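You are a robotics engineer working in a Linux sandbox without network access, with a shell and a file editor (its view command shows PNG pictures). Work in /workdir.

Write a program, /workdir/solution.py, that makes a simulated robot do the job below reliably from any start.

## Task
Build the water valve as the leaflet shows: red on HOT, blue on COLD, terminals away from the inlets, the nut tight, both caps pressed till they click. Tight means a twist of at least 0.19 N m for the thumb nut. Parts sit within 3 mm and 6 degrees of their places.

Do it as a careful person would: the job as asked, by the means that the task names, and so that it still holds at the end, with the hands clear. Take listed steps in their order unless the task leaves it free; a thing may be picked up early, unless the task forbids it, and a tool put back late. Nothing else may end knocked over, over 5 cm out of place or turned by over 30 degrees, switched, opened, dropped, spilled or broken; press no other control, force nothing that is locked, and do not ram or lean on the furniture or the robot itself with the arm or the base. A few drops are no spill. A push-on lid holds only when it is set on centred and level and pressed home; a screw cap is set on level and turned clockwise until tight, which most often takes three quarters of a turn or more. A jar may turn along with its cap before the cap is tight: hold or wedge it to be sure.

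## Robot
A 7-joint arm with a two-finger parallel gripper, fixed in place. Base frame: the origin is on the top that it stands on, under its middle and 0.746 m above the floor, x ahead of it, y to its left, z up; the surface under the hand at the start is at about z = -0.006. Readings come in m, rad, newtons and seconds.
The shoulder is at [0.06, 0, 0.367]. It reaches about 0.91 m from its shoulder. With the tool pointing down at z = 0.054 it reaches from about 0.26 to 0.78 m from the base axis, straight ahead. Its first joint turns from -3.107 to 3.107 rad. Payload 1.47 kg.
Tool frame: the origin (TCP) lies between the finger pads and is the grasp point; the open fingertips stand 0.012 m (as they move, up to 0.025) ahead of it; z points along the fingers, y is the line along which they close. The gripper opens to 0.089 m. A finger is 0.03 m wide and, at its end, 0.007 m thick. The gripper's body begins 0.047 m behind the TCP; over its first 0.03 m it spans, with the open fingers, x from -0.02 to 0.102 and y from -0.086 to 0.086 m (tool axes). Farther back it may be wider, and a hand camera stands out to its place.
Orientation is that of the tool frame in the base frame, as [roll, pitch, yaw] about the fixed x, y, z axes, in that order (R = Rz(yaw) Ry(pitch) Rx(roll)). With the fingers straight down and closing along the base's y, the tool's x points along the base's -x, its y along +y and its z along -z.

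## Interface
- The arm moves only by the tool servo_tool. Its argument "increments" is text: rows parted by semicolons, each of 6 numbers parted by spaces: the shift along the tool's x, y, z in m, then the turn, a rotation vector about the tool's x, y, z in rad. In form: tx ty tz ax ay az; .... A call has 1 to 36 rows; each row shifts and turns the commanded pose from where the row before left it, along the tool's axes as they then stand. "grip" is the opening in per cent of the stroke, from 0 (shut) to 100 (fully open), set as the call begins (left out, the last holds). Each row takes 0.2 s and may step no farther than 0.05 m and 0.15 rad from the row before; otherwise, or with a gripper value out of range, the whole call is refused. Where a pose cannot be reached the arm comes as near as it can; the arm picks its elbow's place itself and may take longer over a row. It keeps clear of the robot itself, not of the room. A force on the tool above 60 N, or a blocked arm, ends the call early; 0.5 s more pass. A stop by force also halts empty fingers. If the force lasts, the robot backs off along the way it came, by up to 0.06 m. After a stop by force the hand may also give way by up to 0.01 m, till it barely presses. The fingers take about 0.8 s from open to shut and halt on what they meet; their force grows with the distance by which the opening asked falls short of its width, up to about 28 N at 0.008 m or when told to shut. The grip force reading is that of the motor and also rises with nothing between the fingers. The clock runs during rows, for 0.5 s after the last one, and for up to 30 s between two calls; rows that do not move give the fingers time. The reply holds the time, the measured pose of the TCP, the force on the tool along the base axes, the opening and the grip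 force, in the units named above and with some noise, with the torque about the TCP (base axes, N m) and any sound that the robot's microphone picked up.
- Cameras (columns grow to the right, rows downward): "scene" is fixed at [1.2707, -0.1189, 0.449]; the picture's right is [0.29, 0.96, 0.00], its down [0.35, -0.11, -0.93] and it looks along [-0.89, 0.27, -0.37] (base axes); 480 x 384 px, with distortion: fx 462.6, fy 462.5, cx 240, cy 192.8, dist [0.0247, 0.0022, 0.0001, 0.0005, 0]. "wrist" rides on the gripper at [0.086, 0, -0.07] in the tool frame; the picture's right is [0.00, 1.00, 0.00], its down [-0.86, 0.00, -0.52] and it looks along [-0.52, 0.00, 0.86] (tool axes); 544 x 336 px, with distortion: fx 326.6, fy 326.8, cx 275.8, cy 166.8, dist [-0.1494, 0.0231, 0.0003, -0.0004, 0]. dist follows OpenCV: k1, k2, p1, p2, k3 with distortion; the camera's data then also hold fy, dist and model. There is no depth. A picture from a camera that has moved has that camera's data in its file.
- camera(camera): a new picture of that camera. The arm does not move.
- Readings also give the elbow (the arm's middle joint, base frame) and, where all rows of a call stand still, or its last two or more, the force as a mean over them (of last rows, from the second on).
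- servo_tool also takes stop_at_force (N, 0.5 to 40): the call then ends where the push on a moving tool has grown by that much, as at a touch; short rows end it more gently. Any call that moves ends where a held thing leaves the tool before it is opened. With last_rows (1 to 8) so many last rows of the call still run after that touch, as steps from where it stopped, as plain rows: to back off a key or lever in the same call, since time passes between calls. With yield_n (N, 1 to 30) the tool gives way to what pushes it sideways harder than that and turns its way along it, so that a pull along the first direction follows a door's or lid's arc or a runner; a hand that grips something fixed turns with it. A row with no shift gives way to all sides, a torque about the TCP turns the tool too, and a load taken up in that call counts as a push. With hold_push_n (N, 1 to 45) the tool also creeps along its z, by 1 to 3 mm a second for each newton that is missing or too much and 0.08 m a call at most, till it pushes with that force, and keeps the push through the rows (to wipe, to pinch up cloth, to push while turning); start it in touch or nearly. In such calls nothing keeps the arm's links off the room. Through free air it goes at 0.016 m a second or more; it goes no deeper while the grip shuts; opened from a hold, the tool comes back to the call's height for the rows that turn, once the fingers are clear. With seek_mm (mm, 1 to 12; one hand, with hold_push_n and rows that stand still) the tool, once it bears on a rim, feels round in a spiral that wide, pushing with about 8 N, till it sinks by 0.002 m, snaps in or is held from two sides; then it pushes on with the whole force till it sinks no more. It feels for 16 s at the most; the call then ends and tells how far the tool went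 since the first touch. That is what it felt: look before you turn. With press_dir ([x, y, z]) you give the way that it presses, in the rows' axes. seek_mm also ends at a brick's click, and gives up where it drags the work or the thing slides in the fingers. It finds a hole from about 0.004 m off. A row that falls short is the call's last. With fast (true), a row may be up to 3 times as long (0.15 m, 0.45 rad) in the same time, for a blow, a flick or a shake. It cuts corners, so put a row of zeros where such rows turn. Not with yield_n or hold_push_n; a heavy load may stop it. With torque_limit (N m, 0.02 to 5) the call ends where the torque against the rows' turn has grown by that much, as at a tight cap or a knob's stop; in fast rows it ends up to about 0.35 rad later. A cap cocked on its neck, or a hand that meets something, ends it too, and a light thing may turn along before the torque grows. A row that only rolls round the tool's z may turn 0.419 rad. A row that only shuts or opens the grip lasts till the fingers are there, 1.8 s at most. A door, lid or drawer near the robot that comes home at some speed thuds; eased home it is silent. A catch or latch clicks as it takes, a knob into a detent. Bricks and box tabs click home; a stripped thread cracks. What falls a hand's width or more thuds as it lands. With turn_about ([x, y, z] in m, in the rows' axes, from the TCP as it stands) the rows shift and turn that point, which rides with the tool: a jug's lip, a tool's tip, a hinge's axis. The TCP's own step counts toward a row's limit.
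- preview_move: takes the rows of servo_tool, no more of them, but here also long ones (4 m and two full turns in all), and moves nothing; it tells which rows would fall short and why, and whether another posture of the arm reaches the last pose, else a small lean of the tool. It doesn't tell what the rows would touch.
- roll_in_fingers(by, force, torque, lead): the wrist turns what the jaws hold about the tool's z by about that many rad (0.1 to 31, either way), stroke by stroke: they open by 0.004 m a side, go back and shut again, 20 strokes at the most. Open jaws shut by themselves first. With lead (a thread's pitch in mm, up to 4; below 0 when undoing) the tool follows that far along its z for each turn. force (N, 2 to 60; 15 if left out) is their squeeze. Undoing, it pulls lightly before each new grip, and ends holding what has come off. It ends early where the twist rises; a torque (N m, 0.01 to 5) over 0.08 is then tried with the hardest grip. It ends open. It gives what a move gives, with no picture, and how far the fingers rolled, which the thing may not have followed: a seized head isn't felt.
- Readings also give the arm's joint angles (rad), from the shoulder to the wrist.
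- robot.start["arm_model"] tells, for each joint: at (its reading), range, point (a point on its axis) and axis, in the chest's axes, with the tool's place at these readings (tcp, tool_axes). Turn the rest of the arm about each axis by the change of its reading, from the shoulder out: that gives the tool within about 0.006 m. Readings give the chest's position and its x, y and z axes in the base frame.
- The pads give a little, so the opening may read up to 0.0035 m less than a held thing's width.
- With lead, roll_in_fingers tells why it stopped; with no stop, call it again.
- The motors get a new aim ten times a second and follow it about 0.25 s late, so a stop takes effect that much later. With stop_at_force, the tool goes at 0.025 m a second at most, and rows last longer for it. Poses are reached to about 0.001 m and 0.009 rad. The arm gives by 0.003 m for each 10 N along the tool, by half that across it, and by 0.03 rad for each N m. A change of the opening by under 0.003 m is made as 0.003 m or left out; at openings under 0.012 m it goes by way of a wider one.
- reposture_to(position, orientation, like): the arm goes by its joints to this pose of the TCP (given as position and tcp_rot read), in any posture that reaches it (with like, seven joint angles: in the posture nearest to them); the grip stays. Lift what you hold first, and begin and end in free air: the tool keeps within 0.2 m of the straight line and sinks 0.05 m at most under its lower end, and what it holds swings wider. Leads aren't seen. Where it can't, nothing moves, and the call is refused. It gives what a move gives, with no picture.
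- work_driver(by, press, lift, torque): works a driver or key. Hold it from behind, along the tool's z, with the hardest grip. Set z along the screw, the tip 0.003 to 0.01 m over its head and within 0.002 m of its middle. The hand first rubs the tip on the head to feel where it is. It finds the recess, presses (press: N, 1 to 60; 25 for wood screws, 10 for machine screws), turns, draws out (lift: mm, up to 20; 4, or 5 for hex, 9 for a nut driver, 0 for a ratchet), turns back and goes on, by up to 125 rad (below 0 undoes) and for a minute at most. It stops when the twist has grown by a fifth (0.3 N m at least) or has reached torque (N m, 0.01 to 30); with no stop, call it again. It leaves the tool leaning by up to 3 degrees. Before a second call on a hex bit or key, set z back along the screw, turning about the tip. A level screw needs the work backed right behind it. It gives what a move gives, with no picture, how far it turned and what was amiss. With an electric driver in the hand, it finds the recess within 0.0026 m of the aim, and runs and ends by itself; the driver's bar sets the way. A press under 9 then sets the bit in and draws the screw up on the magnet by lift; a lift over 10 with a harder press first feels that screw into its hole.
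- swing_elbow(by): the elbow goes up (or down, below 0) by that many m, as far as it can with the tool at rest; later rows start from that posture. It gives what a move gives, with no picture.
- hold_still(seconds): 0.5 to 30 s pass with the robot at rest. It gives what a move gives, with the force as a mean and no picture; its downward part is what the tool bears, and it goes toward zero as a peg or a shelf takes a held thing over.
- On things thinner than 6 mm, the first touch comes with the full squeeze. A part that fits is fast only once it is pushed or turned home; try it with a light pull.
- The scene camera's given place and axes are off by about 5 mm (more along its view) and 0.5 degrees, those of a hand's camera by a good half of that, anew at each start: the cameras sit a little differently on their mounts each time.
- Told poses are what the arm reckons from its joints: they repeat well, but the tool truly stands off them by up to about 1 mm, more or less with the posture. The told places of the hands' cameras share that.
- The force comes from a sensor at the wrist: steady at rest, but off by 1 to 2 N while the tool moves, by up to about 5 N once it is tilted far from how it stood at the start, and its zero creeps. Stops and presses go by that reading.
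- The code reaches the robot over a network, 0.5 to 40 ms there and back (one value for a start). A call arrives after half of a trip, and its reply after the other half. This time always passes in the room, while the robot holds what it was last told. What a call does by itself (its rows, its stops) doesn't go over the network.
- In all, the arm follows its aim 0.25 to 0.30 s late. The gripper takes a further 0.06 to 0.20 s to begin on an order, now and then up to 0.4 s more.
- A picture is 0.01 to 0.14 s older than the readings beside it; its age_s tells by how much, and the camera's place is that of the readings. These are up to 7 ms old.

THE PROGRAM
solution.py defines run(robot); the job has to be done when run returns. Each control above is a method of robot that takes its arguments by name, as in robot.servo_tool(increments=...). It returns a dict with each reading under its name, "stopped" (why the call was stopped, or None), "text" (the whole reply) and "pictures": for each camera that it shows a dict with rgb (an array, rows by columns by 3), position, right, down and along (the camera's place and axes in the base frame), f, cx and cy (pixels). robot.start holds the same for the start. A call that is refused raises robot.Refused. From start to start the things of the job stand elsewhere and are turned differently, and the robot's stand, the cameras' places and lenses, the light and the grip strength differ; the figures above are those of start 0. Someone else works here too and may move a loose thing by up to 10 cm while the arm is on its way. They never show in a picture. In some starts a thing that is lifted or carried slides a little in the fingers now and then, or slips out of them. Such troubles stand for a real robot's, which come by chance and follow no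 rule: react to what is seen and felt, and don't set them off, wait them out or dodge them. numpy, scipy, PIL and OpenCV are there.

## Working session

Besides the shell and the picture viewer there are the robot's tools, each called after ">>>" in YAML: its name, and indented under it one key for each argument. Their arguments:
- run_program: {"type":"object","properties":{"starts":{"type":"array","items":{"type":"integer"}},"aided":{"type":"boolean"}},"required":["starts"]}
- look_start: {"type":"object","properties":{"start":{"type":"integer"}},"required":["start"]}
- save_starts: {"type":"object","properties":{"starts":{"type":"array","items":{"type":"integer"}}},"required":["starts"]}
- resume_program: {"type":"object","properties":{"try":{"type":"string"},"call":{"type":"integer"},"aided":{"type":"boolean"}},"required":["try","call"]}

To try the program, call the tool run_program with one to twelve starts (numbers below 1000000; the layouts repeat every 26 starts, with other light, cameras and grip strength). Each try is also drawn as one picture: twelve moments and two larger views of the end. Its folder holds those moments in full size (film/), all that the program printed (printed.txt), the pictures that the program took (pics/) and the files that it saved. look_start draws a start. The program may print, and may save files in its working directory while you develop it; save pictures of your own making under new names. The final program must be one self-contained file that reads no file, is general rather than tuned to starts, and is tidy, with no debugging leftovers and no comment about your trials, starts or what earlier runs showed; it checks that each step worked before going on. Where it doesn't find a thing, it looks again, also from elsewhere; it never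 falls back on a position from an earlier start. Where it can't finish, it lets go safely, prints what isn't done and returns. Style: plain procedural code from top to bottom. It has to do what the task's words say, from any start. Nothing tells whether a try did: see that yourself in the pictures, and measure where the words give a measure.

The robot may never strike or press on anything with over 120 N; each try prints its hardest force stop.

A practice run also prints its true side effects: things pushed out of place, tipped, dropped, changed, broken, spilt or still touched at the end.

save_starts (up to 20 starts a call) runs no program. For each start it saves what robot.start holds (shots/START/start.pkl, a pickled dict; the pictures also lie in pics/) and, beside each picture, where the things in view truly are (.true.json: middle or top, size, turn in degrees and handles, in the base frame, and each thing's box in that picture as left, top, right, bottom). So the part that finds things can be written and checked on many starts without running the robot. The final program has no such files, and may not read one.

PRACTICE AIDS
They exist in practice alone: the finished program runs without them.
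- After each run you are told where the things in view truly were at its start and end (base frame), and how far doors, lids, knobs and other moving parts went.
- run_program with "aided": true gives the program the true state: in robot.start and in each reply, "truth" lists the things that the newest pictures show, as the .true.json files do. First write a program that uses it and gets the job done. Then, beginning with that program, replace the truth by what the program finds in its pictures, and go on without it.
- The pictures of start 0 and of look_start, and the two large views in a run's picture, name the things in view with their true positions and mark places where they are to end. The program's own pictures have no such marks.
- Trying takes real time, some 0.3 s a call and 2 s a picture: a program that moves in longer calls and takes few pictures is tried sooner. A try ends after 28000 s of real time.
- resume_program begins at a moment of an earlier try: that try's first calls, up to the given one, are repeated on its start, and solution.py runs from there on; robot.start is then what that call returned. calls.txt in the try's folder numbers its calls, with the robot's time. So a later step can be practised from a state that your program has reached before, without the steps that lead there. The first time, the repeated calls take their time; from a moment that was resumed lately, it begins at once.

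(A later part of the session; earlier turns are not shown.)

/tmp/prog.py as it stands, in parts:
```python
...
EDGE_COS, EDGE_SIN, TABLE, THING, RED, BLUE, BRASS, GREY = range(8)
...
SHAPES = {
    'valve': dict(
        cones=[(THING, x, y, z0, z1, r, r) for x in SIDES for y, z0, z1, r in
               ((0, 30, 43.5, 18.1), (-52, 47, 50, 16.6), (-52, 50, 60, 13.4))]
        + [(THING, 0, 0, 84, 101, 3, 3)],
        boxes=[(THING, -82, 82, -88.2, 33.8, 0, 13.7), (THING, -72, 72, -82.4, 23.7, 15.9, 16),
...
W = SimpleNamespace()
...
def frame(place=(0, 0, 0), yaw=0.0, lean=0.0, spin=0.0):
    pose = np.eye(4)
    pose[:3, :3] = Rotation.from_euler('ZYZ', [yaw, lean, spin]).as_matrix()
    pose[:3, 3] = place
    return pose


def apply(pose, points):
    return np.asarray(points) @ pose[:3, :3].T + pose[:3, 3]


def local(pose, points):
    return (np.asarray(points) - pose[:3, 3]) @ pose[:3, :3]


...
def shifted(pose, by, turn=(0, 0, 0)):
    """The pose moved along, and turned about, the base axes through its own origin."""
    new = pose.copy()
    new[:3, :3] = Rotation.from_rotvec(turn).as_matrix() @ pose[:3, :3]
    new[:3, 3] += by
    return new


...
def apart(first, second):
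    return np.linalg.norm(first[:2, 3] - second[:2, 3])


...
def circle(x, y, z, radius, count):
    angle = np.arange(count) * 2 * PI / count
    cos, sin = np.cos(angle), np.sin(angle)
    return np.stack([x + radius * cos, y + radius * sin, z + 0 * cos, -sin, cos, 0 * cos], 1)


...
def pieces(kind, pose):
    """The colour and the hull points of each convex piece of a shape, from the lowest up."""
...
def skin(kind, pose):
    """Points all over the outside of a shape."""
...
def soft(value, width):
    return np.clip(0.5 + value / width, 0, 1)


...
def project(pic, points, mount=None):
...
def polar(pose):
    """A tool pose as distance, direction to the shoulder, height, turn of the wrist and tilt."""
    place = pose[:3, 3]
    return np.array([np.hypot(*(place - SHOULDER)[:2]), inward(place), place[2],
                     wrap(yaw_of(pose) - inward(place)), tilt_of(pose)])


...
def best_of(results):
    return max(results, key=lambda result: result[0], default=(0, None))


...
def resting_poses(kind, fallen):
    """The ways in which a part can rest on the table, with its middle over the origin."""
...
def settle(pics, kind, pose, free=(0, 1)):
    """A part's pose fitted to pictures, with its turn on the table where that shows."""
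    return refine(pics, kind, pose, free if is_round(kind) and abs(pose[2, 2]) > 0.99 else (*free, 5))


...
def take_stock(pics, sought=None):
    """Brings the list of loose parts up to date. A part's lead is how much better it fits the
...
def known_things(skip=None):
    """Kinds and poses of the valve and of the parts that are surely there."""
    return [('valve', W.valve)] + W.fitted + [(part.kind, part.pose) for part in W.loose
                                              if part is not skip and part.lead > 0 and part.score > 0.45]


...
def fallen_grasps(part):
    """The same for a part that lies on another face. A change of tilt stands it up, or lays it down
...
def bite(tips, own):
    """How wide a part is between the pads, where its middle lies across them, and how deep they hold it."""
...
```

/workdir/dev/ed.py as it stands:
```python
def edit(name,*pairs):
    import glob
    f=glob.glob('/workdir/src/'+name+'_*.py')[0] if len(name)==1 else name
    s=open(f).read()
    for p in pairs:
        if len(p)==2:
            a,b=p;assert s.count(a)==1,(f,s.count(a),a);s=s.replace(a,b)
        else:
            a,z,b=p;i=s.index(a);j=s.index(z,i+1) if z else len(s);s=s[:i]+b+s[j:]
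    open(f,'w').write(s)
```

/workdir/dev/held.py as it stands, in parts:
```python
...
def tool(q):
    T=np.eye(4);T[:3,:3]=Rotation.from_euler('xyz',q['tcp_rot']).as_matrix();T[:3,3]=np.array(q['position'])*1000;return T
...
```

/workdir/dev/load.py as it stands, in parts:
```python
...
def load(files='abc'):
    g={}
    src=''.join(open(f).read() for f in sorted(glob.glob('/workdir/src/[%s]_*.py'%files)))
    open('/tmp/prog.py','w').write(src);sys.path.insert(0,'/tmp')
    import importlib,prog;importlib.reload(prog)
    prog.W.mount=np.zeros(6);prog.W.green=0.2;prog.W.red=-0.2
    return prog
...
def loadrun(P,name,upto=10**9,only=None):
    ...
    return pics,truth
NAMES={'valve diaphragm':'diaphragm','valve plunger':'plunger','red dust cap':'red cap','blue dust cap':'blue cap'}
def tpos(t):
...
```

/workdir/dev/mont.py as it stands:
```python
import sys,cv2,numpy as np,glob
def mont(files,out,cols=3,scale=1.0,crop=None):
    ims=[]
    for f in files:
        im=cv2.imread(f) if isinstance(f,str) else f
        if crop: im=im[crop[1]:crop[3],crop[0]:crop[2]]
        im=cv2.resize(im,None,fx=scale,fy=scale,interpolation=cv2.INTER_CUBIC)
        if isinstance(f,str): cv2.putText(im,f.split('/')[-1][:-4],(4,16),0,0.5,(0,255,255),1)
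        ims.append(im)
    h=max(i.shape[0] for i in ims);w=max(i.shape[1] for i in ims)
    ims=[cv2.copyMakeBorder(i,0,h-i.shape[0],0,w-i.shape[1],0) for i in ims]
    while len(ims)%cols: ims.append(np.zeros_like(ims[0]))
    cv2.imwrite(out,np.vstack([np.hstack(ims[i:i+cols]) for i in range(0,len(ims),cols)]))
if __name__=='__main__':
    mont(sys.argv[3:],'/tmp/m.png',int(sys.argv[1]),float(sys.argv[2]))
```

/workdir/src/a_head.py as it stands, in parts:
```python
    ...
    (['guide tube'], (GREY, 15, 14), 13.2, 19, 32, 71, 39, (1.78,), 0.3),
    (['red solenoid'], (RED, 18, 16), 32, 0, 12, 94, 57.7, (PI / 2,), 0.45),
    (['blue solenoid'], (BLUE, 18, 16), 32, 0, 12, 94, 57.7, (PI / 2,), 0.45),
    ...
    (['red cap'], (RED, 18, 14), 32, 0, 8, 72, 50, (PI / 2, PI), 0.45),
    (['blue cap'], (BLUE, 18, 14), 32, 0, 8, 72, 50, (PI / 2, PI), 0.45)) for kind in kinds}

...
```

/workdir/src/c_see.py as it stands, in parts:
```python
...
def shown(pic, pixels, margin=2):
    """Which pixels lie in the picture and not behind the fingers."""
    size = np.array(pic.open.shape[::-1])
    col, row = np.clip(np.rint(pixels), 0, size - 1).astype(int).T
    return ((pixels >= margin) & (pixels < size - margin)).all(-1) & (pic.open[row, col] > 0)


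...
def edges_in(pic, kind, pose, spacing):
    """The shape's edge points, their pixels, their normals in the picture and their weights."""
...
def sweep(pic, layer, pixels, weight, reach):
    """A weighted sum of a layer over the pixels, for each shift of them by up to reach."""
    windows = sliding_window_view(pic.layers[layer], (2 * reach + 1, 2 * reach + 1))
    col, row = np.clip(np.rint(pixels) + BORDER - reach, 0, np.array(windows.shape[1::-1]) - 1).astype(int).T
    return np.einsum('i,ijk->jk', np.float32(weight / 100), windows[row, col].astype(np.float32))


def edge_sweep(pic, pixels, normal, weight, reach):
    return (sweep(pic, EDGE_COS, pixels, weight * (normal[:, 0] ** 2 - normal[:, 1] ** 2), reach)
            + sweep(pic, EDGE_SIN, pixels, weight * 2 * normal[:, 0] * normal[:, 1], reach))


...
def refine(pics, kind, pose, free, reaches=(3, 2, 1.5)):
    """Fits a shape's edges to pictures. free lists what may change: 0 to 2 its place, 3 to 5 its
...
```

View /tmp/m.png

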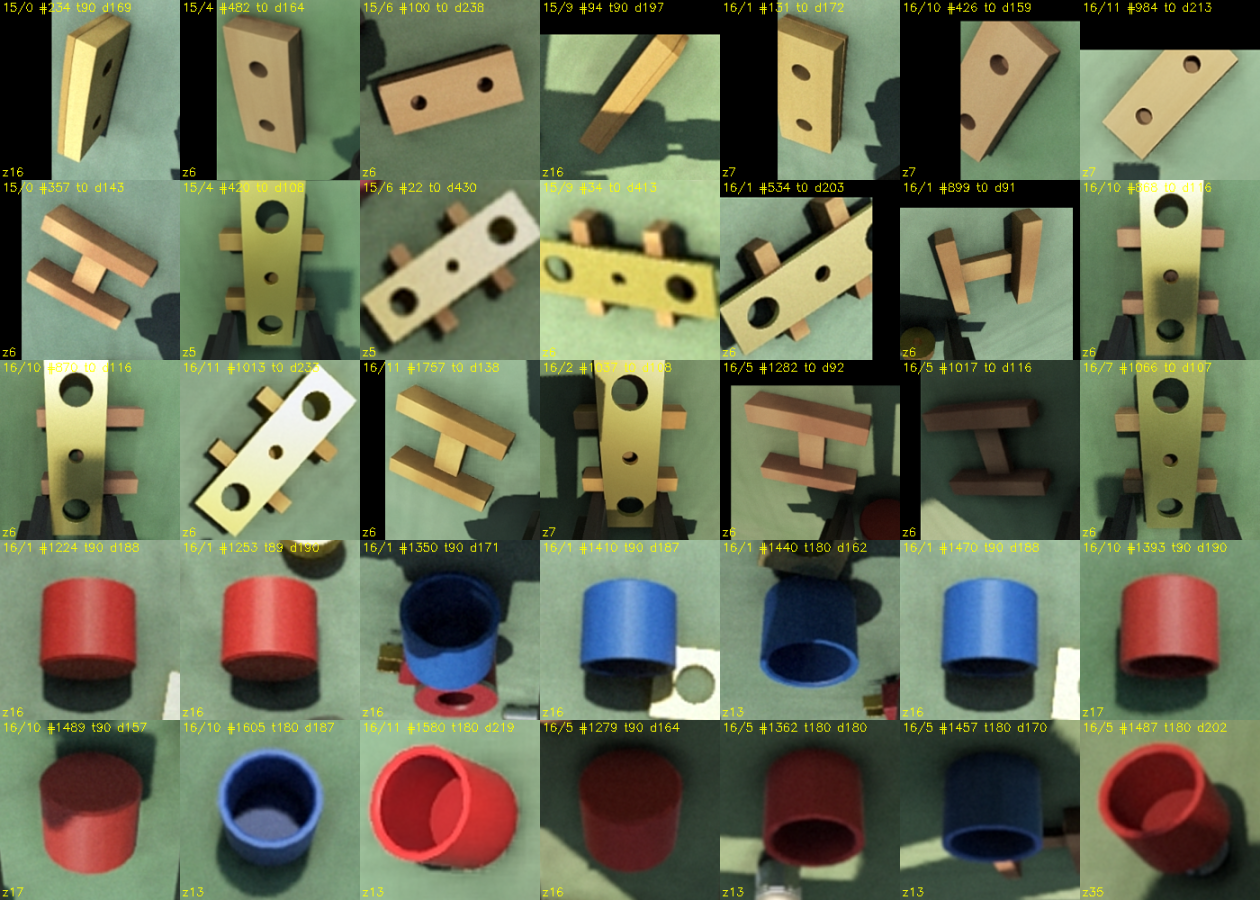

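```bash
cd /workdir/dev; python3 - <<'E'
import pickle,numpy as np
I=pickle.load(open('/tmp/index.pkl','rb'))
for name,cond in (('plate rest',lambda t:True),('valve plunger',lambda t:t['tilt']>45),('plunger holder',lambda t:True)):
  print(name)
  for run in sorted({e['run'] for e in I}):
    seq=[]
    for e in I:
        t=e['t']
        if e['run']==run and t['name']==name and cond(t):
            c=np.round(np.array(t['centre'][:2])*1000).astype(int)
            if not any(abs(c-o).max()<2 for _,o,_ in seq[-2:]): seq.append((e['n'],c,t['tilt']))
    if len(seq)>1: print(' ',run,' '.join('#%d(%d,%d t%d)'%(n,*c,t) for n,c,t in seq[:14]))
E
grep -E "^#(818|821|823|828|997|876|1034) " ../runs/016_start{1,5,10,11}/dev.txt | grep DROP; cat held.py; cat tg.py
```

```text
plate rest
  016_start1 #16(673,146 t0) #833(704,228 t0)
  016_start10 #19(578,416 t0) #870(580,410 t0)
  016_start11 #22(531,400 t0) #1037(543,402 t0)
  016_start5 #4(324,-196 t0) #1017(325,-194 t0) #1258(321,-195 t0) #1436(321,-188 t0)
valve plunger
  016_start10 #210(582,183 t90) #1120(583,300 t90)
  016_start11 #285(457,84 t90) #1715(449,104 t90)
  016_start2 #381(690,120 t90) #454(560,21 t90) #917(655,186 t90)
  016_start5 #383(522,148 t90) #478(492,219 t90) #506(493,155 t90)
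plunger holder
../runs/016_start1/dev.txt:#828 DROP yoke plate
../runs/016_start5/dev.txt:#997 DROP yoke plate
../runs/016_start10/dev.txt:#876 DROP yoke plate
../runs/016_start11/dev.txt:#1034 DROP yoke plate
from load import *
from scipy.spatial.transform import Rotation
def tool(q):
    T=np.eye(4);T[:3,:3]=Rotation.from_euler('xyz',q['tcp_rot']).as_matrix();T[:3,3]=np.array(q['position'])*1000;return T
if __name__=='__main__':
    L,st=pickle.load(open('/workdir/runs/'+sys.argv[1]+'/log.pkl','rb'))
    for n,name,k,q,stk,_ in L:
        if 'position' in q: T=tool(q);m=q
        if int(sys.argv[2])<=n<=int(sys.argv[3]):
            if 'position' in q: T=tool(q);m=q
            l=[t for t in q.get('truth') or [] if sys.argv[4] in t['name']]
            if l:
                t=min(l,key=lambda t:np.linalg.norm(np.array(t['centre'])*1000-T[:3,3]))
                print(n,name[:5],m['time_s'],T[:3,3].round(),'in tool',((np.array(t['centre'])*1000-T[:3,3])@T[:3,:3]).round(1),t['centre'],t['yaw'],t['tilt'],m['width'],m['grasp_force'],(q.get('stopped') or '')[:50],q.get('heard') or '')
from load import *
from multiprocessing import Pool
import io,contextlib,os
P=load('abcdefg');W=P.W;cv2.setNumThreads(1)
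def f(d):
    r=d.split('/')[-1]
    pics,tr=loadrun(P,r);W.valve,W.mount=pickle.load(open(d+'/cal.pkl','rb'));W.table=W.valve[2,3]
    W.held=None;W.misses=[];W.loose=[];W.fitted=[];out=[];t0=time.time()
    with contextlib.redirect_stdout(io.StringIO()):
        if os.path.exists(d+'/stock.pkl') and 'new' not in sys.argv: W.leaflet,W.loose=pickle.load(open(d+'/stock.pkl','rb'))
        else:
            P.find_leaflet(pics);P.take_stock(pics);pickle.dump((W.leaflet,W.loose),open(d+'/stock.pkl','wb'))
    t1=time.time()
    out.append('spot %s'%P.local(W.valve,P.free_spot(pics[1:9]))[:2].round())
    for kind,x,y in P.STEPS:
        seat=W.valve@P.frame((x,y,P.PARTS[kind].seat))
        h=max((p for p in W.loose if p.kind==kind),key=P.promise,default=None)
        if h is None: out.append(kind+' NONE');W.fitted.append((kind,seat));continue
        t=min((t for t in tr if t['name']!='plate rest'),key=lambda t:np.linalg.norm(tpos(t)-h.pose[:2,3]));e=np.linalg.norm(tpos(t)-h.pose[:2,3])
        if NAMES.get(t['name'],t['name'])!=kind or e>5: out.append('%s WRONG %s %.0f p%.2f'%(kind,t['name'],e,P.promise(h)))
        else:
            v=[p for p in pics if P.in_view(p,kind,h.pose)]
            b=io.StringIO()
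            try:
                with contextlib.redirect_stdout(b): g=P.choose_grasp(h,seat,v);tool,op,nt=g.tool,g.opening,g.new_tilt
                c=float(b.getvalue().split()[1])
                if c>(5 if 'sol' in kind or 'yoke' in kind else 3) or 'all' in sys.argv: out.append('%s c%.1f r%d t%.2f o%d %s'%(kind,c,P.polar(h.pose)[0],P.tilt_of(tool),op-P.PARTS[kind].width,'' if nt is None else 'STAGE')+(b.getvalue() if 'all' in sys.argv else ''))
            except P.Trouble as e: out.append(kind+' NOGRASP %s %s'%(P.polar(h.pose)[0],P.local(W.valve,h.pose[:3,3])))
        W.loose=[p for p in W.loose if p is not h and not P.overlap(h,p)];W.fitted.append((kind,seat))
    print(r[9:],'%d %d'%(t1-t0,time.time()-t1),'; '.join(out),flush=True)
if __name__=='__main__':
    with Pool(2) as p: p.map(f,sorted(glob.glob('/workdir/runs/'+sys.argv[1])),1)
```

```bash
cd /workdir/dev; cat > slid.py <<'E'
from load import *
from held import tool
for d in sorted(glob.glob('/workdir/runs/'+sys.argv[1])):
    try: L,st=pickle.load(open(d+'/log.pkl','rb'))
    except: continue
    first=None;cnt=0
    for n,name,k,q,stk,_ in L:
        if 'position' not in q: continue
        T=tool(q);fn=[s.split(':')[0] for s in stk]
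        l=[t for t in q.get('truth') or [] if 'centre' in t and 'rest' not in t['name']]
        if not l: continue
        if k.get('grip')==0 and 'take' in fn and q['width']>0.004:
            t=min(l,key=lambda t:np.linalg.norm(np.array(t['centre'])*1000-T[:3,3]-25*T[:3,2]));first=(t['name'],(np.array(t['centre'])*1000-T[:3,3])@T[:3,:3],t['tilt'],t['yaw'],T);cnt+=1;continue
        if first and ('grip' in k or name.startswith('roll') or q['width']<0.004 or 'lower_in' in fn or k.get('stop_at_force')): first=None
        if first:
            t=min((t for t in l if t['name']==first[0]),key=lambda t:np.linalg.norm(np.array(t['centre'])*1000-T[:3,3]),default=None)
            if t is None: continue
            c=(np.array(t['centre'])*1000-T[:3,3])@T[:3,:3]
            if np.linalg.norm(c-first[1])>2.2 or (T[2,2]<-.999 and first[4][2,2]<-.999 and abs(t['tilt']-first[2])>1):
                print(d[-11:],n,fn[1:4],first[0],(c-first[1]).round(1),'tilt',first[2],t['tilt'],round(q['width']*1000,1));first=(first[0],c,t['tilt'],t['yaw'],T)
E
python3 slid.py '01[456]_*'
```

```text
/016_start1 81 ['slide', 'travel', 'do_step'] valve diaphragm [  1.5   0.7 107.1] tilt 0 1 7.2
/016_start1 103 ['travel', 'set_down', 'fetch'] valve diaphragm [ 10.2   0.6 -45.5] tilt 111 109 13.2
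/016_start1 767 ['slide', 'travel', 'set_down'] blue solenoid [-0.2  0.1  1.6] tilt 180 178 30.7
016_start10 1403 ['slide', '<genexpr>', 'swing'] red dust cap [-0.3 -0.1 -2.3] tilt 90 134 31.2
/016_start5 377 ['travel', 'do_step'] valve plunger [-0.3  0.8 -0. ] tilt 0 2 8.1
/016_start5 995 ['travel', 'do_step'] yoke plate [-0.2 -0.1 -0.9] tilt 0 2 26.1
/016_start5 1198 ['slide', 'travel', 'set_down'] inlet screen [ 0.  -0.9  2.9] tilt 0 0 18.0
/016_start7 927 ['travel', 'do_step'] blue solenoid [-0.1  0.3  0.1] tilt 0 2 31.9
```

```bash
cd /workdir/dev; grep -E "^#(107[0-9]|106[0-9]) " ../runs/016_start5/dev.txt | sed -E 's/array|np.float64//g; s/  +/ /g' | cut -c1-200;grep -E "^#(112[0-9]) " ../runs/016_start11/dev.txt | sed -E 's/array|np.float64//g; s/  +/ /g' | cut -c1-200; cat tf.py; grep -n on_table ../src/*.py | cut -c1-120
python3 - <<'E'
from load import *
P=load('abcdefg');W=P.W
pics,tr=loadrun(P,'016_start5',1077,only=lambda n,s:n>1070);vars(W).update(pics[-1].state)
f=P.take_stock(pics,'thumb nut');part=max((p for p in f if p.kind=='thumb nut'),key=P.promise);part.pose=P.settle(pics,part.kind,part.pose,(0,1,2))
print(part.pose,W.table)
g=list(P.fallen_grasps(part));print(len(g));own=P.skin(part.kind,part.pose)
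for c,t,nt in sorted(g,key=lambda w:w[0])[:4]: print(c,nt,P.polar(t),P.bite(t,own))
print([ (k,p[:3,3]) for k,p in P.known_things(part) if P.apart(p,part.pose)<50])
E
```

```text
#1067 locate thumb nut [472. 43.] 1.0 []
#1077 locate thumb nut [433. 11.] 0.84 [(([431.2, 11.6, -1.5]), (1.0), 0.84, 0.01), (([431.3, 11.6, 15.5]), (-1.0), 0.83, -0.01)]
#1077 FAILED thumb nut the fingers can not get at it
#1127 locate thumb nut [592. 278.] 1.0 [(([630.1, 296. , -5.5]), (1.0), 0.71, 0.04), (([630. , 296.1, 11.5]), (-1.0), 0.67, -0.04)]
#1127 FAILED thumb nut the fingers can not get at it
from load import *
P=load('abcdefg');W=P.W
pics,tr=loadrun(P,'015_start0',upto=0);W.loose=[];W.fitted=[];W.misses=[];W.held=None
for kind,x,y in P.STEPS[::2]+[P.STEPS[9]]:
    seat=W.valve@P.frame((x,y,P.PARTS[kind].seat))
    ps=P.resting_poses(kind,True)
    for pose in [p for p in ps if abs(p[1,2])<0.01 and abs(p[0,1])<(2 if kind!='yoke plate' else .01)]+[ps[5*(3 if 'sol' in kind else 1)]]:
        part=P.SimpleNamespace(kind=kind,pose=P.shifted(pose,(530,-60,0)),score=1,lead=1);t=time.time()
        print(kind[:9],part.pose[:3,2].round(1),end=' ')
        try: P.choose_grasp(part,seat,[])
        except P.Trouble as e: print(e)
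        if time.time()-t>2: print('   slow',round(time.time()-t,1))
../src/c_see.py:115:def match(pic, kind, pose, reach, on_table=True):
../src/c_see.py:128:    canvas[(outside > 2) & (outside < 5) & on_table] = TABLE
[[  1.     0.     0.   431.06]
 [  0.     1.     0.    11.71]
 [  0.     0.     1.    -9.5 ]
 [  0.     0.     0.     1.  ]] -1.4999999999999747
670
0.16999999999999993 0 [371.24   3.17  -0.7    3.11   0.  ] (np.float64(24.8), np.float64(0.0), np.float64(8.199596916634706))
0.16999999999999993 0 [371.24   3.17  -0.7   -0.03   0.  ] (np.float64(24.8), np.float64(0.0), np.float64(8.199596916634706))
0.32300000000000006 0 [371.24   3.17  -0.7    3.11   0.  ] (np.float64(24.8), np.float64(0.0), np.float64(8.199596916634707))
0.32300000000000006 0 [371.24   3.17  -0.7   -0.03   0.  ] (np.float64(24.8), np.float64(0.0), np.float64(8.199596916634707))
[]
```

```bash
cd /workdir/dev; cp -r ../src /workdir/dev/src_v1; python3 - <<'E'
from ed import edit
edit('a',
("EDGE_COS, EDGE_SIN, TABLE, THING, RED, BLUE, BRASS, GREY = range(8)\n","EDGE_COS, EDGE_SIN, TABLE, THING, RED, BLUE, BRASS, GREY = range(8)\nMIRROR = 'grey when it lies, but the colour of the table when it stands'\n"),
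("dict(cones=[(None, 0, 0, 0, 30.3, 4, 4), (GREY, 0, 0, 30.3, 32, 4, 2.8)]),",
 "dict(cones=[(MIRROR, 0, 0, 0, 1.7, 2.8, 4), (MIRROR, 0, 0, 1.7, 30.3, 4, 4), (GREY, 0, 0, 30.3, 32, 4, 2.8)]),"),
("dict(cones=[(GREY, 0, 0, 0, 19, 9.4, 9.4)], pipes=[(-3, 3, -3, 3, 19, 22.6)]),",
 "dict(cones=[(GREY, 0, 0, 0, 4, 9.4, 9.4), (GREY, 0, 0, 4, 19, 9.4, 9.4), (GREY, 0, 0, 19, 22.4, 9.4, 6.5)]),"),
)
edit('c',
('''def match(pic, kind, pose, reach, on_table=True):
    """Slides a shape by up to reach pixels; gives the best score, 0 to 1, and the pose there."""
''','''def scores(pic, kind, pose, reach):
    """How well, from 0 to 1, a shape fits a picture for each shift by up to reach pixels."""
'''),
(" & on_table]","]"),
("        cv2.fillConvexPoly(canvas, shape, paint or 1, shift=3)\n","        paint = (abs(pose[2, 2]) < 0.7 and GREY) if paint == MIRROR else paint\n        cv2.fillConvexPoly(canvas, shape, paint or 1, shift=3)\n"),
('''    score = np.sqrt(np.maximum(edge, 0) * sum(shares.values()) / max(len(shares), 1) * around)

''','''    return np.sqrt(np.maximum(edge, 0) * sum(shares.values()) / max(len(shares), 1) * around)


def match(pic, kind, pose, reach):
    """Slides a shape by up to reach pixels; gives the best score and the pose there."""
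    score = scores(pic, kind, pose, reach)
'''))
E
cat > ev.py <<'E'
# scores of shape variants on close views with truth
from load import *
P=load('abcdefg');W=P.W
I=pickle.load(open('/tmp/index.pkl','rb'))
def cases(name,maxn=24,dmax=260):
    G={}
    for e in I:
        t=e['t']
        if t['name']==name and e['dist']<dmax and 60<e['px'][0]<484 and 40<e['px'][1]<200 and t['foot_top_z'][0]*1000<e['table']+4:
            G.setdefault((e['run'],tuple(t['centre']),t['tilt']),[]).append(e)
    out=[];cnt={}
    for k,es in G.items():
        c=cnt[k[2]>8]=cnt.get(k[2]>8,0)+(len(es)>=2)
        if len(es)<2 or c>maxn: continue
        es=sorted(es,key=lambda e:e['dist'])[:5];ns={e['n'] for e in es}
        pics,_=loadrun(P,k[0],max(ns),only=lambda n,s:n in ns)
        out.append((k,pics,W.mount.copy(),W.table))
    return out
def best(kind,k,pics,fallen):
    c=np.array(k[1])*1000;res=[]
    for pose in P.resting_poses(kind,fallen):
        pose=P.shifted(pose,(*c[:2],0));res.append((np.mean([P.match(p,kind,pose,3)[0] for p in pics]),pose))
    return res
if __name__=='__main__':
    C=cases('inlet screen',12);G=P.GREY
    V={'old':dict(cones=[(G,0,0,0,19,9.4,9.4)])}
    for rt in (5,6.5,7.5):
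        V['r%g'%rt]=dict(cones=[(G,0,0,0,4,9.4,9.4),(G,0,0,4,19,9.4,9.4),(G,0,0,19,22.4,9.4,rt)])
    V['z3']=dict(cones=[(G,0,0,0,3,9.4,9.4),(G,0,0,3,19,9.4,9.4),(G,0,0,19,22.4,9.4,6.5)])
    V['z18']=dict(cones=[(G,0,0,0,3,9.4,9.4),(G,0,0,3,18,9.4,9),(G,0,0,18,22,9,6.5)])
    V['z20']=dict(cones=[(G,0,0,0,3,9.4,9.4),(G,0,0,3,20,9.4,9),(G,0,0,20,22,9,6.5)])
    print(list(V))
    for k,pics,W.mount,W.table in sorted(C,key=lambda c:c[0][2]):
        row=[]
        for v in V.values():
            P.SHAPES['inlet screen']=v
            r=best('inlet screen',k,pics,False)+best('inlet screen',k,pics,True)
            r=[x for x in r if abs(np.degrees(np.arccos(x[1][2,2]))-k[2])<10];pose=P.settle(pics,'inlet screen',P.best_of(r)[1],(0,1,2))
            row.append(np.mean([P.match(p,'inlet screen',pose,1)[0] for p in pics]))
        print(k[0],k[2],len(pics),np.array(row))
E
python3 ev.py
```

```text
['old', 'r5', 'r6.5', 'r7.5', 'z3', 'z18', 'z20']
015_start0 0 5 [0.73 0.7  0.72 0.7  0.69 0.72 0.67]
015_start0 0 3 [0.65 0.63 0.63 0.61 0.61 0.61 0.6 ]
015_start0 0 3 [0.79 0.76 0.77 0.77 0.77 0.75 0.75]
015_start4 0 5 [0.73 0.67 0.67 0.67 0.67 0.68 0.65]
015_start4 0 5 [0.76 0.72 0.72 0.7  0.71 0.73 0.7 ]
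015_start6 0 5 [0.78 0.74 0.74 0.75 0.71 0.67 0.7 ]
015_start9 0 3 [0.76 0.7  0.68 0.69 0.69 0.7  0.65]
016_start1 0 5 [0.71 0.66 0.66 0.67 0.66 0.67 0.65]
016_start1 0 3 [0.59 0.57 0.55 0.53 0.55 0.54 0.56]
016_start1 0 3 [0.71 0.7  0.69 0.69 0.69 0.7  0.67]
016_start1 0 3 [0.72 0.69 0.7  0.69 0.69 0.7  0.69]
016_start10 0 4 [0.85 0.78 0.78 0.81 0.78 0.8  0.78]
016_start1 91 5 [0.59 0.56 0.54 0.53 0.53 0.52 0.55]
016_start1 91 3 [0.51 0.47 0.46 0.47 0.44 0.46 0.43]
016_start10 91 5 [0.68 0.64 0.62 0.6  0.64 0.68 0.66]
016_start10 91 5 [0.64 0.62 0.6  0.56 0.59 0.6  0.56]
016_start10 91 3 [0.68 0.7  0.69 0.68 0.68 0.69 0.69]
016_start10 91 5 [0.69 0.7  0.68 0.66 0.67 0.67 0.67]
016_start10 91 4 [0.68 0.68 0.68 0.64 0.65 0.66 0.67]
016_start5 180 3 [0.8  0.81 0.81 0.81 0.81 0.82 0.82]
016_start5 180 3 [0.82 0.8  0.8  0.8  0.81 0.81 0.81]
```

```bash
cd /workdir/dev; python3 - <<'E'
from ed import edit
edit('a',("BRASS, GREY = range(8)","BRASS, GREY, DARK, LIGHT = range(10)"))
edit('b',
("    return sorted(((paint, apply(pose, points)) for paint, points in found), key=lambda piece: piece[1][:, 2].max())\n",
 "    return [(paint, apply(pose, points)) for paint, points in sorted(found, key=lambda piece: piece[1][:, 2].max())]\n"))
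edit('c',
('''    classes = [table, thing, soft(red - 0.3, 0.2), soft(blue - red - 0.5, 0.2) * soft(blue - 0.14, 0.1),
               thing * np.maximum(soft(-blue - 0.3, 0.2), glint),
               thing * soft(0.3 - abs(red), 0.15) * soft(0.4 - abs(blue), 0.15)]
''','''    grey = thing * soft(0.3 - abs(red), 0.15) * soft(0.4 - abs(blue), 0.15)
    lighting = cv2.GaussianBlur(np.dstack([(table + 0.01) * logs[..., 1], table + 0.01]), (0, 0), 7)
    dark = soft(lighting[..., 0] / lighting[..., 1] - logs[..., 1] - 0.35, 0.3)
    classes = [table, thing, soft(red - 0.3, 0.2), soft(blue - red - 0.5, 0.2) * soft(blue - 0.14, 0.1),
               thing * np.maximum(soft(-blue - 0.3, 0.2), glint), grey, grey * dark, grey * (1 - dark)]
'''),
("    patches = pieces(kind, pose) + [","    for paint, points in patches:",
'''    from_top = local(pose, pic.told[:3, 3])[2] > 0
    patches = pieces(kind, pose)[::1 if from_top else -1]
    patches += [(None, apply(pose, circle(x, y, z1 if from_top else z0, r, 16)[:, :3]))
                for x, y, z0, z1, r in SHAPES[kind].get('holes', ()) if r < 10]
'''))
E
cat > ev2.py <<'E'
from ev import *
from mont import mont
C=cases('inlet screen',14);G,D,Lt=P.GREY,P.DARK,P.LIGHT
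V={'old':dict(cones=[(G,0,0,0,19,9.4,9.4)]),
 'DG':dict(cones=[(D,0,0,0,4,9.4,9.4),(G,0,0,4,19,9.4,9.4),(G,0,0,19,22.4,9.4,5.5)]),
 'DL':dict(cones=[(D,0,0,0,4,9.4,9.4),(Lt,0,0,4,19,9.4,9.4),(Lt,0,0,19,22.4,9.4,5.5)])}
ims=[]
for k,pics,W.mount,W.table in sorted(C,key=lambda c:c[0][2]):
    row=[]
    for v in V.values():
        P.SHAPES['inlet screen']=v
        r=best('inlet screen',k,pics,False)+best('inlet screen',k,pics,True);o=[]
        for t in (0,90,180):
            pose=P.settle(pics,'inlet screen',P.best_of([x for x in r if abs(np.degrees(np.arccos(x[1][2,2]))-t)<10])[1],(0,1))
            o.append(np.mean([P.match(p,'inlet screen',pose,1)[0] for p in pics]))
            if t==90: o.append(np.mean([P.match(p,'inlet screen',pose@P.frame((0,0,22.4),0,np.pi),1)[0] for p in pics]))
        row.append(np.array(o))
    print(k[0][-7:],k[2],*row)
    p=pics[-1];c=P.project(p,np.array(k[1])*1000).astype(int);s=np.s_[c[1]-28:c[1]+28,c[0]-28:c[0]+28];L=p.layers[:,64:-64,64:-64]
    ims.append(np.vstack([p.rgb[s][...,::-1],np.dstack([L[Lt][s],L[2][s],L[D][s]]).astype(np.uint8)*2]))
mont(ims,'/tmp/m.png',12,2)
E
python3 ev2.py
```

```text
_start0 0 [0.73 0.53 0.38 0.73] [0.56 0.35 0.34 0.45] [0.56 0.34 0.34 0.44]
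_start0 0 [0.65 0.49 0.43 0.66] [0.51 0.37 0.34 0.38] [0.5  0.37 0.34 0.38]
_start0 0 [0.78 0.56 0.43 0.8 ] [0.57 0.37 0.39 0.51] [0.57 0.37 0.38 0.51]
_start4 0 [0.72 0.5  0.36 0.73] [0.49 0.33 0.31 0.46] [0.48 0.32 0.3  0.46]
_start4 0 [0.77 0.55 0.36 0.77] [0.54 0.37 0.33 0.49] [0.53 0.36 0.32 0.49]
_start6 0 [0.79 0.5  0.27 0.79] [0.56 0.34 0.33 0.45] [0.55 0.34 0.33 0.44]
_start9 0 [0.74 0.52 0.46 0.74] [0.52 0.36 0.27 0.44] [0.5  0.35 0.26 0.43]
_start1 0 [0.72 0.46 0.38 0.71] [0.5  0.33 0.33 0.44] [0.49 0.32 0.32 0.44]
_start1 0 [0.59 0.49 0.36 0.59] [0.44 0.34 0.29 0.34] [0.44 0.33 0.28 0.34]
_start1 0 [0.72 0.47 0.42 0.72] [0.52 0.33 0.34 0.44] [0.51 0.33 0.34 0.43]
_start1 0 [0.71 0.51 0.4  0.71] [0.51 0.34 0.36 0.44] [0.51 0.34 0.36 0.44]
start10 0 [0.85 0.52 0.3  0.85] [0.58 0.38 0.32 0.54] [0.56 0.38 0.31 0.53]
start10 0 [0.82 0.57 0.47 0.82] [0.58 0.38 0.33 0.51] [0.57 0.38 0.32 0.51]
start10 0 [0.77 0.6  0.54 0.77] [0.56 0.42 0.43 0.46] [0.56 0.42 0.43 0.46]
_start1 91 [0.47 0.6  0.27 0.47] [0.37 0.49 0.35 0.27] [0.35 0.48 0.32 0.2 ]
_start1 91 [0.44 0.51 0.24 0.43] [0.34 0.43 0.32 0.25] [0.32 0.43 0.3  0.15]
start10 91 [0.53 0.68 0.54 0.53] [0.38 0.58 0.46 0.35] [0.35 0.55 0.39 0.29]
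start10 91 [0.43 0.63 0.49 0.44] [0.33 0.57 0.41 0.21] [0.32 0.57 0.37 0.18]
start10 91 [0.6  0.69 0.39 0.59] [0.5  0.68 0.45 0.35] [0.46 0.67 0.36 0.2 ]
start10 91 [0.59 0.69 0.56 0.58] [0.51 0.66 0.47 0.33] [0.48 0.65 0.39 0.21]
start10 91 [0.58 0.69 0.6  0.57] [0.52 0.66 0.47 0.35] [0.49 0.65 0.39 0.22]
_start5 180 [0.82 0.58 0.44 0.82] [0.52 0.46 0.35 0.71] [0.39 0.4  0.25 0.71]
_start5 180 [0.8  0.55 0.43 0.8 ] [0.52 0.46 0.33 0.77] [0.32 0.36 0.18 0.77]
```

View /tmp/m.png

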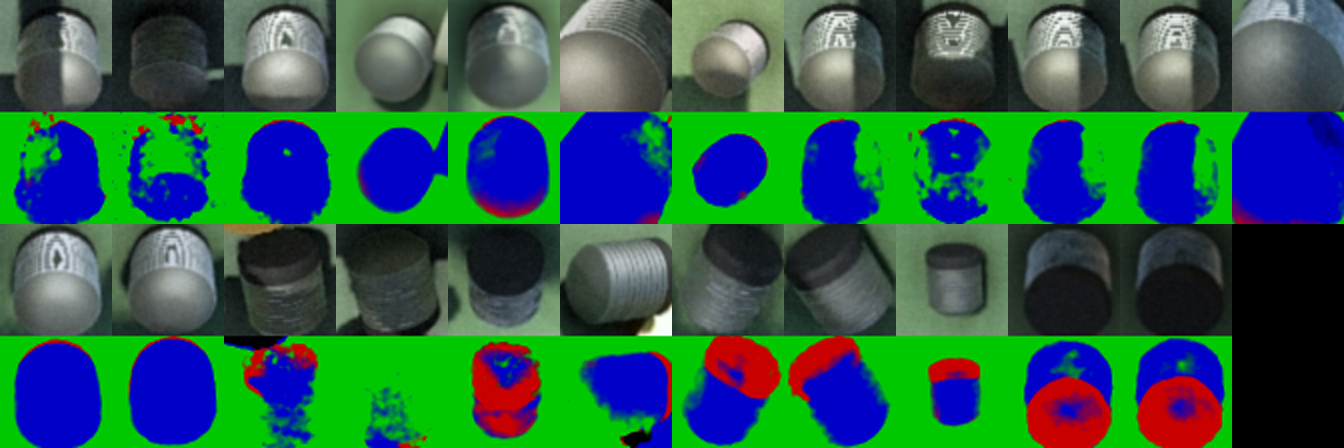

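```bash
cd /workdir/dev; python3 - <<'E'
from ed import edit
edit('a',
("dict(cones=[(GREY, 0, 0, 0, 4, 9.4, 9.4), (GREY, 0, 0, 4, 19, 9.4, 9.4), (GREY, 0, 0, 19, 22.4, 9.4, 6.5)]),",
 "dict(cones=[(DARK, 0, 0, 0, 4, 9.4, 9.4), (LIGHT, 0, 0, 4, 19, 9.4, 9.4)],\n                         pipes=[(-3, 3, -3, 3, 19, 22.6)]),"),
("holes=[(0, 0, 0, 26, 6.9)],","holes=[(0, 0, 0, 26, 6.9)],"),
)
edit('c',
('''    shares = {}
''','''def match(''','''    shares, weights = {}, []
    for paint in np.unique(canvas[canvas > 1]):
        spots = np.argwhere(canvas == paint)[:, ::-1] + corner
        weights += [len(spots) if paint in (DARK, LIGHT) else 1] * (paint != TABLE)
        spots = spots[::len(spots) // 90 + 1]
        shares[paint] = sweep(pic, paint, spots, np.full(len(spots), 1 / len(spots)), reach)
    around = 0.4 + 0.6 * shares.pop(TABLE, 1)
    colour = sum(weight * share for weight, share in zip(weights, shares.values())) / max(sum(weights), 1)
    return np.sqrt(np.maximum(edge, 0) * colour * around)


'''))
E
sed -i 's/\* (paint != TABLE)/* int(paint != TABLE)/' ../src/c_see.py
cat > ev3.py <<'E'
# end discrimination by summed edge evidence
from ev import *
def evid(pics,kind,pose,base=0.3):
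    t=0
    for pic in pics:
        _,px,nr,w=P.edges_in(pic,kind,pose,2);w=1.0*(w>0)*P.shown(pic,px)
        t+=P.edge_sweep(pic,px,nr,w,1).max()-base*w.sum()
    return t
def ring(pics,pose,z,r):
    o=[]
    for pic in pics:
        e=P.local(pose,pic.told[:3,3]);f=(e[2]-z)*(1 if z>0 else -1)/np.linalg.norm(e)
        if f<0.35: continue
        ps=P.refine([pic],kind,pose,(0,1),(2,1.5))
        c=P.circle(0,0,z,r,60);px,ah=P.project(pic,P.apply(ps,[c[:,:3],c[:,:3]+.1*c[:,3:]]));n=(ah-px)[:,::-1]*(1,-1);n/=np.linalg.norm(n,axis=1)[:,None]
        o.append(P.edge_sweep(pic,px,n,np.full(60,1/60),0).max())
    return np.mean(o) if o else np.nan
for name,kind,H,rs in (('red dust cap','red cap',25.6,(13.5,)),('blue dust cap','blue cap',25.6,(13.5,)),('red solenoid','red solenoid',26,(6.5,7,7.5,8,8.5,9)),('blue solenoid','blue solenoid',26,(6.5,7,7.5,8,8.5,9))):
  print(kind)
  for k,pics,W.mount,W.table in sorted(cases(name,7),key=lambda c:c[0][2]):
    r=best(kind,k,pics,10<k[2]<170)
    r=[x for x in r if x[1][2,2]>-.9];pose=P.best_of(r)[1]
    if 'sol' in kind: pose=P.best_of(P.match(pics[-1],kind,x[1],18) for x in r)[1]
    pose=P.settle(pics,kind,pose,(0,1,2));fl=pose@P.frame((0,0,H),0,np.pi)
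    print(' ',k[0][-7:],k[2],np.array([np.mean([P.match(p,kind,q,1)[0] for p in pics]) for q in (pose,fl)]),np.array([evid(pics,kind,q) for q in (pose,fl)]).round(),'top',np.array([ring(pics,pose,H,x) for x in rs]),'foot',np.array([ring(pics,pose,0,x) for x in rs]) if 10<k[2]<170 else '')
E
python3 ev3.py
```

```text
red cap
  _start0 0 [0.91 0.72] [516. 460.] top [0.03] foot 
  _start4 0 [0.93 0.73] [196. 185.] top [0.27] foot 
  _start4 0 [0.94 0.75] [250. 244.] top [0.12] foot 
  _start1 0 [0.89 0.71] [631. 593.] top [0.06] foot 
  _start1 0 [0.9  0.72] [245. 221.] top [0.07] foot 
  start10 0 [0.94 0.78] [250. 258.] top [0.15] foot 
  start10 0 [0.94 0.75] [388. 397.] top [0.11] foot 
  _start1 89 [0.84 0.8 ] [278. 252.] top [nan] foot [nan]
  _start1 90 [0.85 0.85] [248. 286.] top [nan] foot [nan]
  start10 90 [0.84 0.82] [261. 269.] top [nan] foot [nan]
  start10 90 [0.85 0.79] [309. 283.] top [nan] foot [0.32]
  _start5 90 [0.86 0.76] [272. 253.] top [0.19] foot [nan]
  _start5 180 [0.81 0.88] [365. 702.] top [0.92] foot 
blue cap
  _start0 0 [0.89 0.69] [187. 144.] top [0.02] foot 
  _start0 0 [0.91 0.7 ] [220. 176.] top [0.01] foot 
  _start4 0 [0.93 0.74] [360. 312.] top [0.06] foot 
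  _start1 0 [0.92 0.7 ] [515. 412.] top [0.01] foot 
  start10 0 [0.93 0.74] [368. 363.] top [0.08] foot 
  start10 0 [0.74 0.61] [185. 171.] top [0.13] foot 
  start11 0 [0.93 0.74] [379. 338.] top [0.06] foot 
  _start1 90 [0.81 0.73] [396. 433.] top [0.65] foot [nan]
  _start1 90 [0.78 0.68] [277. 255.] top [nan] foot [nan]
  _start1 90 [0.82 0.72] [279. 255.] top [nan] foot [nan]
  _start5 90 [0.87 0.73] [280. 256.] top [0.61] foot [nan]
  _start1 180 [0.79 0.84] [213. 408.] top [0.88] foot 
  start10 180 [0.87 0.89] [209. 421.] top [0.9] foot 
  _start5 180 [0.73 0.79] [202. 396.] top [0.89] foot 
red solenoid
  _start0 0 [0.77 0.77] [496. 531.] top [0.95 0.96 0.9  0.65 0.29 0.09] foot 
  _start4 0 [0.63 0.64] [308. 362.] top [0.96 0.97 0.89 0.51 0.21 0.07] foot 
  _start1 0 [0.66 0.66] [394. 448.] top [0.89 0.95 0.84 0.47 0.24 0.1 ] foot 
  start10 0 [0.76 0.76] [656. 780.] top [0.91 0.95 0.79 0.46 0.16 0.05] foot 
  start10 0 [0.78 0.77] [709. 820.] top [0.87 0.95 0.84 0.41 0.21 0.09] foot 
  start11 0 [0.79 0.81] [348. 397.] top [0.93 0.97 0.94 0.68 0.28 0.08] foot 
  start11 0 [0.78 0.77] [646. 756.] top [0.87 0.96 0.84 0.43 0.2  0.08] foot 
  _start1 90 [0.68 0.69] [347. 387.] top [0.57 0.62 0.4  0.47 0.51 0.27] foot [nan nan nan nan nan nan]
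  start11 90 [0.57 0.59] [319. 354.] top [0.74 0.77 0.59 0.64 0.8  0.59] foot [nan nan nan nan nan nan]
  start11 90 [0.46 0.45] [205. 168.] top [nan nan nan nan nan nan] foot [nan nan nan nan nan nan]
  _start2 90 [0.69 0.69] [460. 427.] top [nan nan nan nan nan nan] foot [0.61 0.56 0.54 0.51 0.46 0.44]
  _start1 180 [0.64 0.65] [341. 415.] top [0.76 0.83 0.72 0.58 0.51 0.37] foot 
  _start1 180 [0.61 0.63] [403. 440.] top [0.87 0.87 0.87 0.85 0.77 0.53] foot 
  start11 180 [0.64 0.65] [209. 232.] top [0.63 0.73 0.77 0.81 0.81 0.62] foot 
blue solenoid
  _start0 0 [0.6  0.61] [287. 333.] top [0.94 0.96 0.88 0.54 0.22 0.07] foot 
  _start4 0 [0.72 0.72] [515. 594.] top [0.98 0.98 0.93 0.57 0.27 0.09] foot 
  _start4 0 [0.74 0.73] [162. 179.] top [0.98 0.97 0.93 0.69 0.32 0.1 ] foot 
  _start9 0 [0.74 0.74] [439. 484.] top [0.97 0.98 0.95 0.71 0.32 0.11] foot 
  _start1 0 [0.58 0.59] [315. 351.] top [0.91 0.95 0.86 0.62 0.28 0.09] foot 
  start10 0 [0.59 0.6 ] [225. 254.] top [0.93 0.95 0.88 0.6  0.28 0.08] foot 
  start10 0 [0.62 0.62] [316. 364.] top [0.93 0.96 0.86 0.39 0.14 0.02] foot 
  _start7 90 [0.57 0.57] [187. 167.] top [nan nan nan nan nan nan] foot [nan nan nan nan nan nan]
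  _start7 90 [0.69 0.69] [215. 211.] top [0.93 0.93 0.86 0.73 0.39 0.09] foot [nan nan nan nan nan nan]
  _start1 180 [0.71 0.7 ] [304. 344.] top [0.8  0.88 0.85 0.76 0.66 0.47] foot 
  _start1 180 [0.62 0.62] [260. 299.] top [0.73 0.8  0.72 0.73 0.62 0.36] foot 
  _start1 180 [0.57 0.59] [302. 343.] top [0.77 0.77 0.81 0.86 0.77 0.5 ] foot 
  start11 180 [0.63 0.61] [301. 351.] top [0.67 0.65 0.66 0.77 0.69 0.35] foot 
  _start2 180 [0.73 0.73] [295. 342.] top [0.85 0.86 0.79 0.78 0.72 0.47] foot 
```

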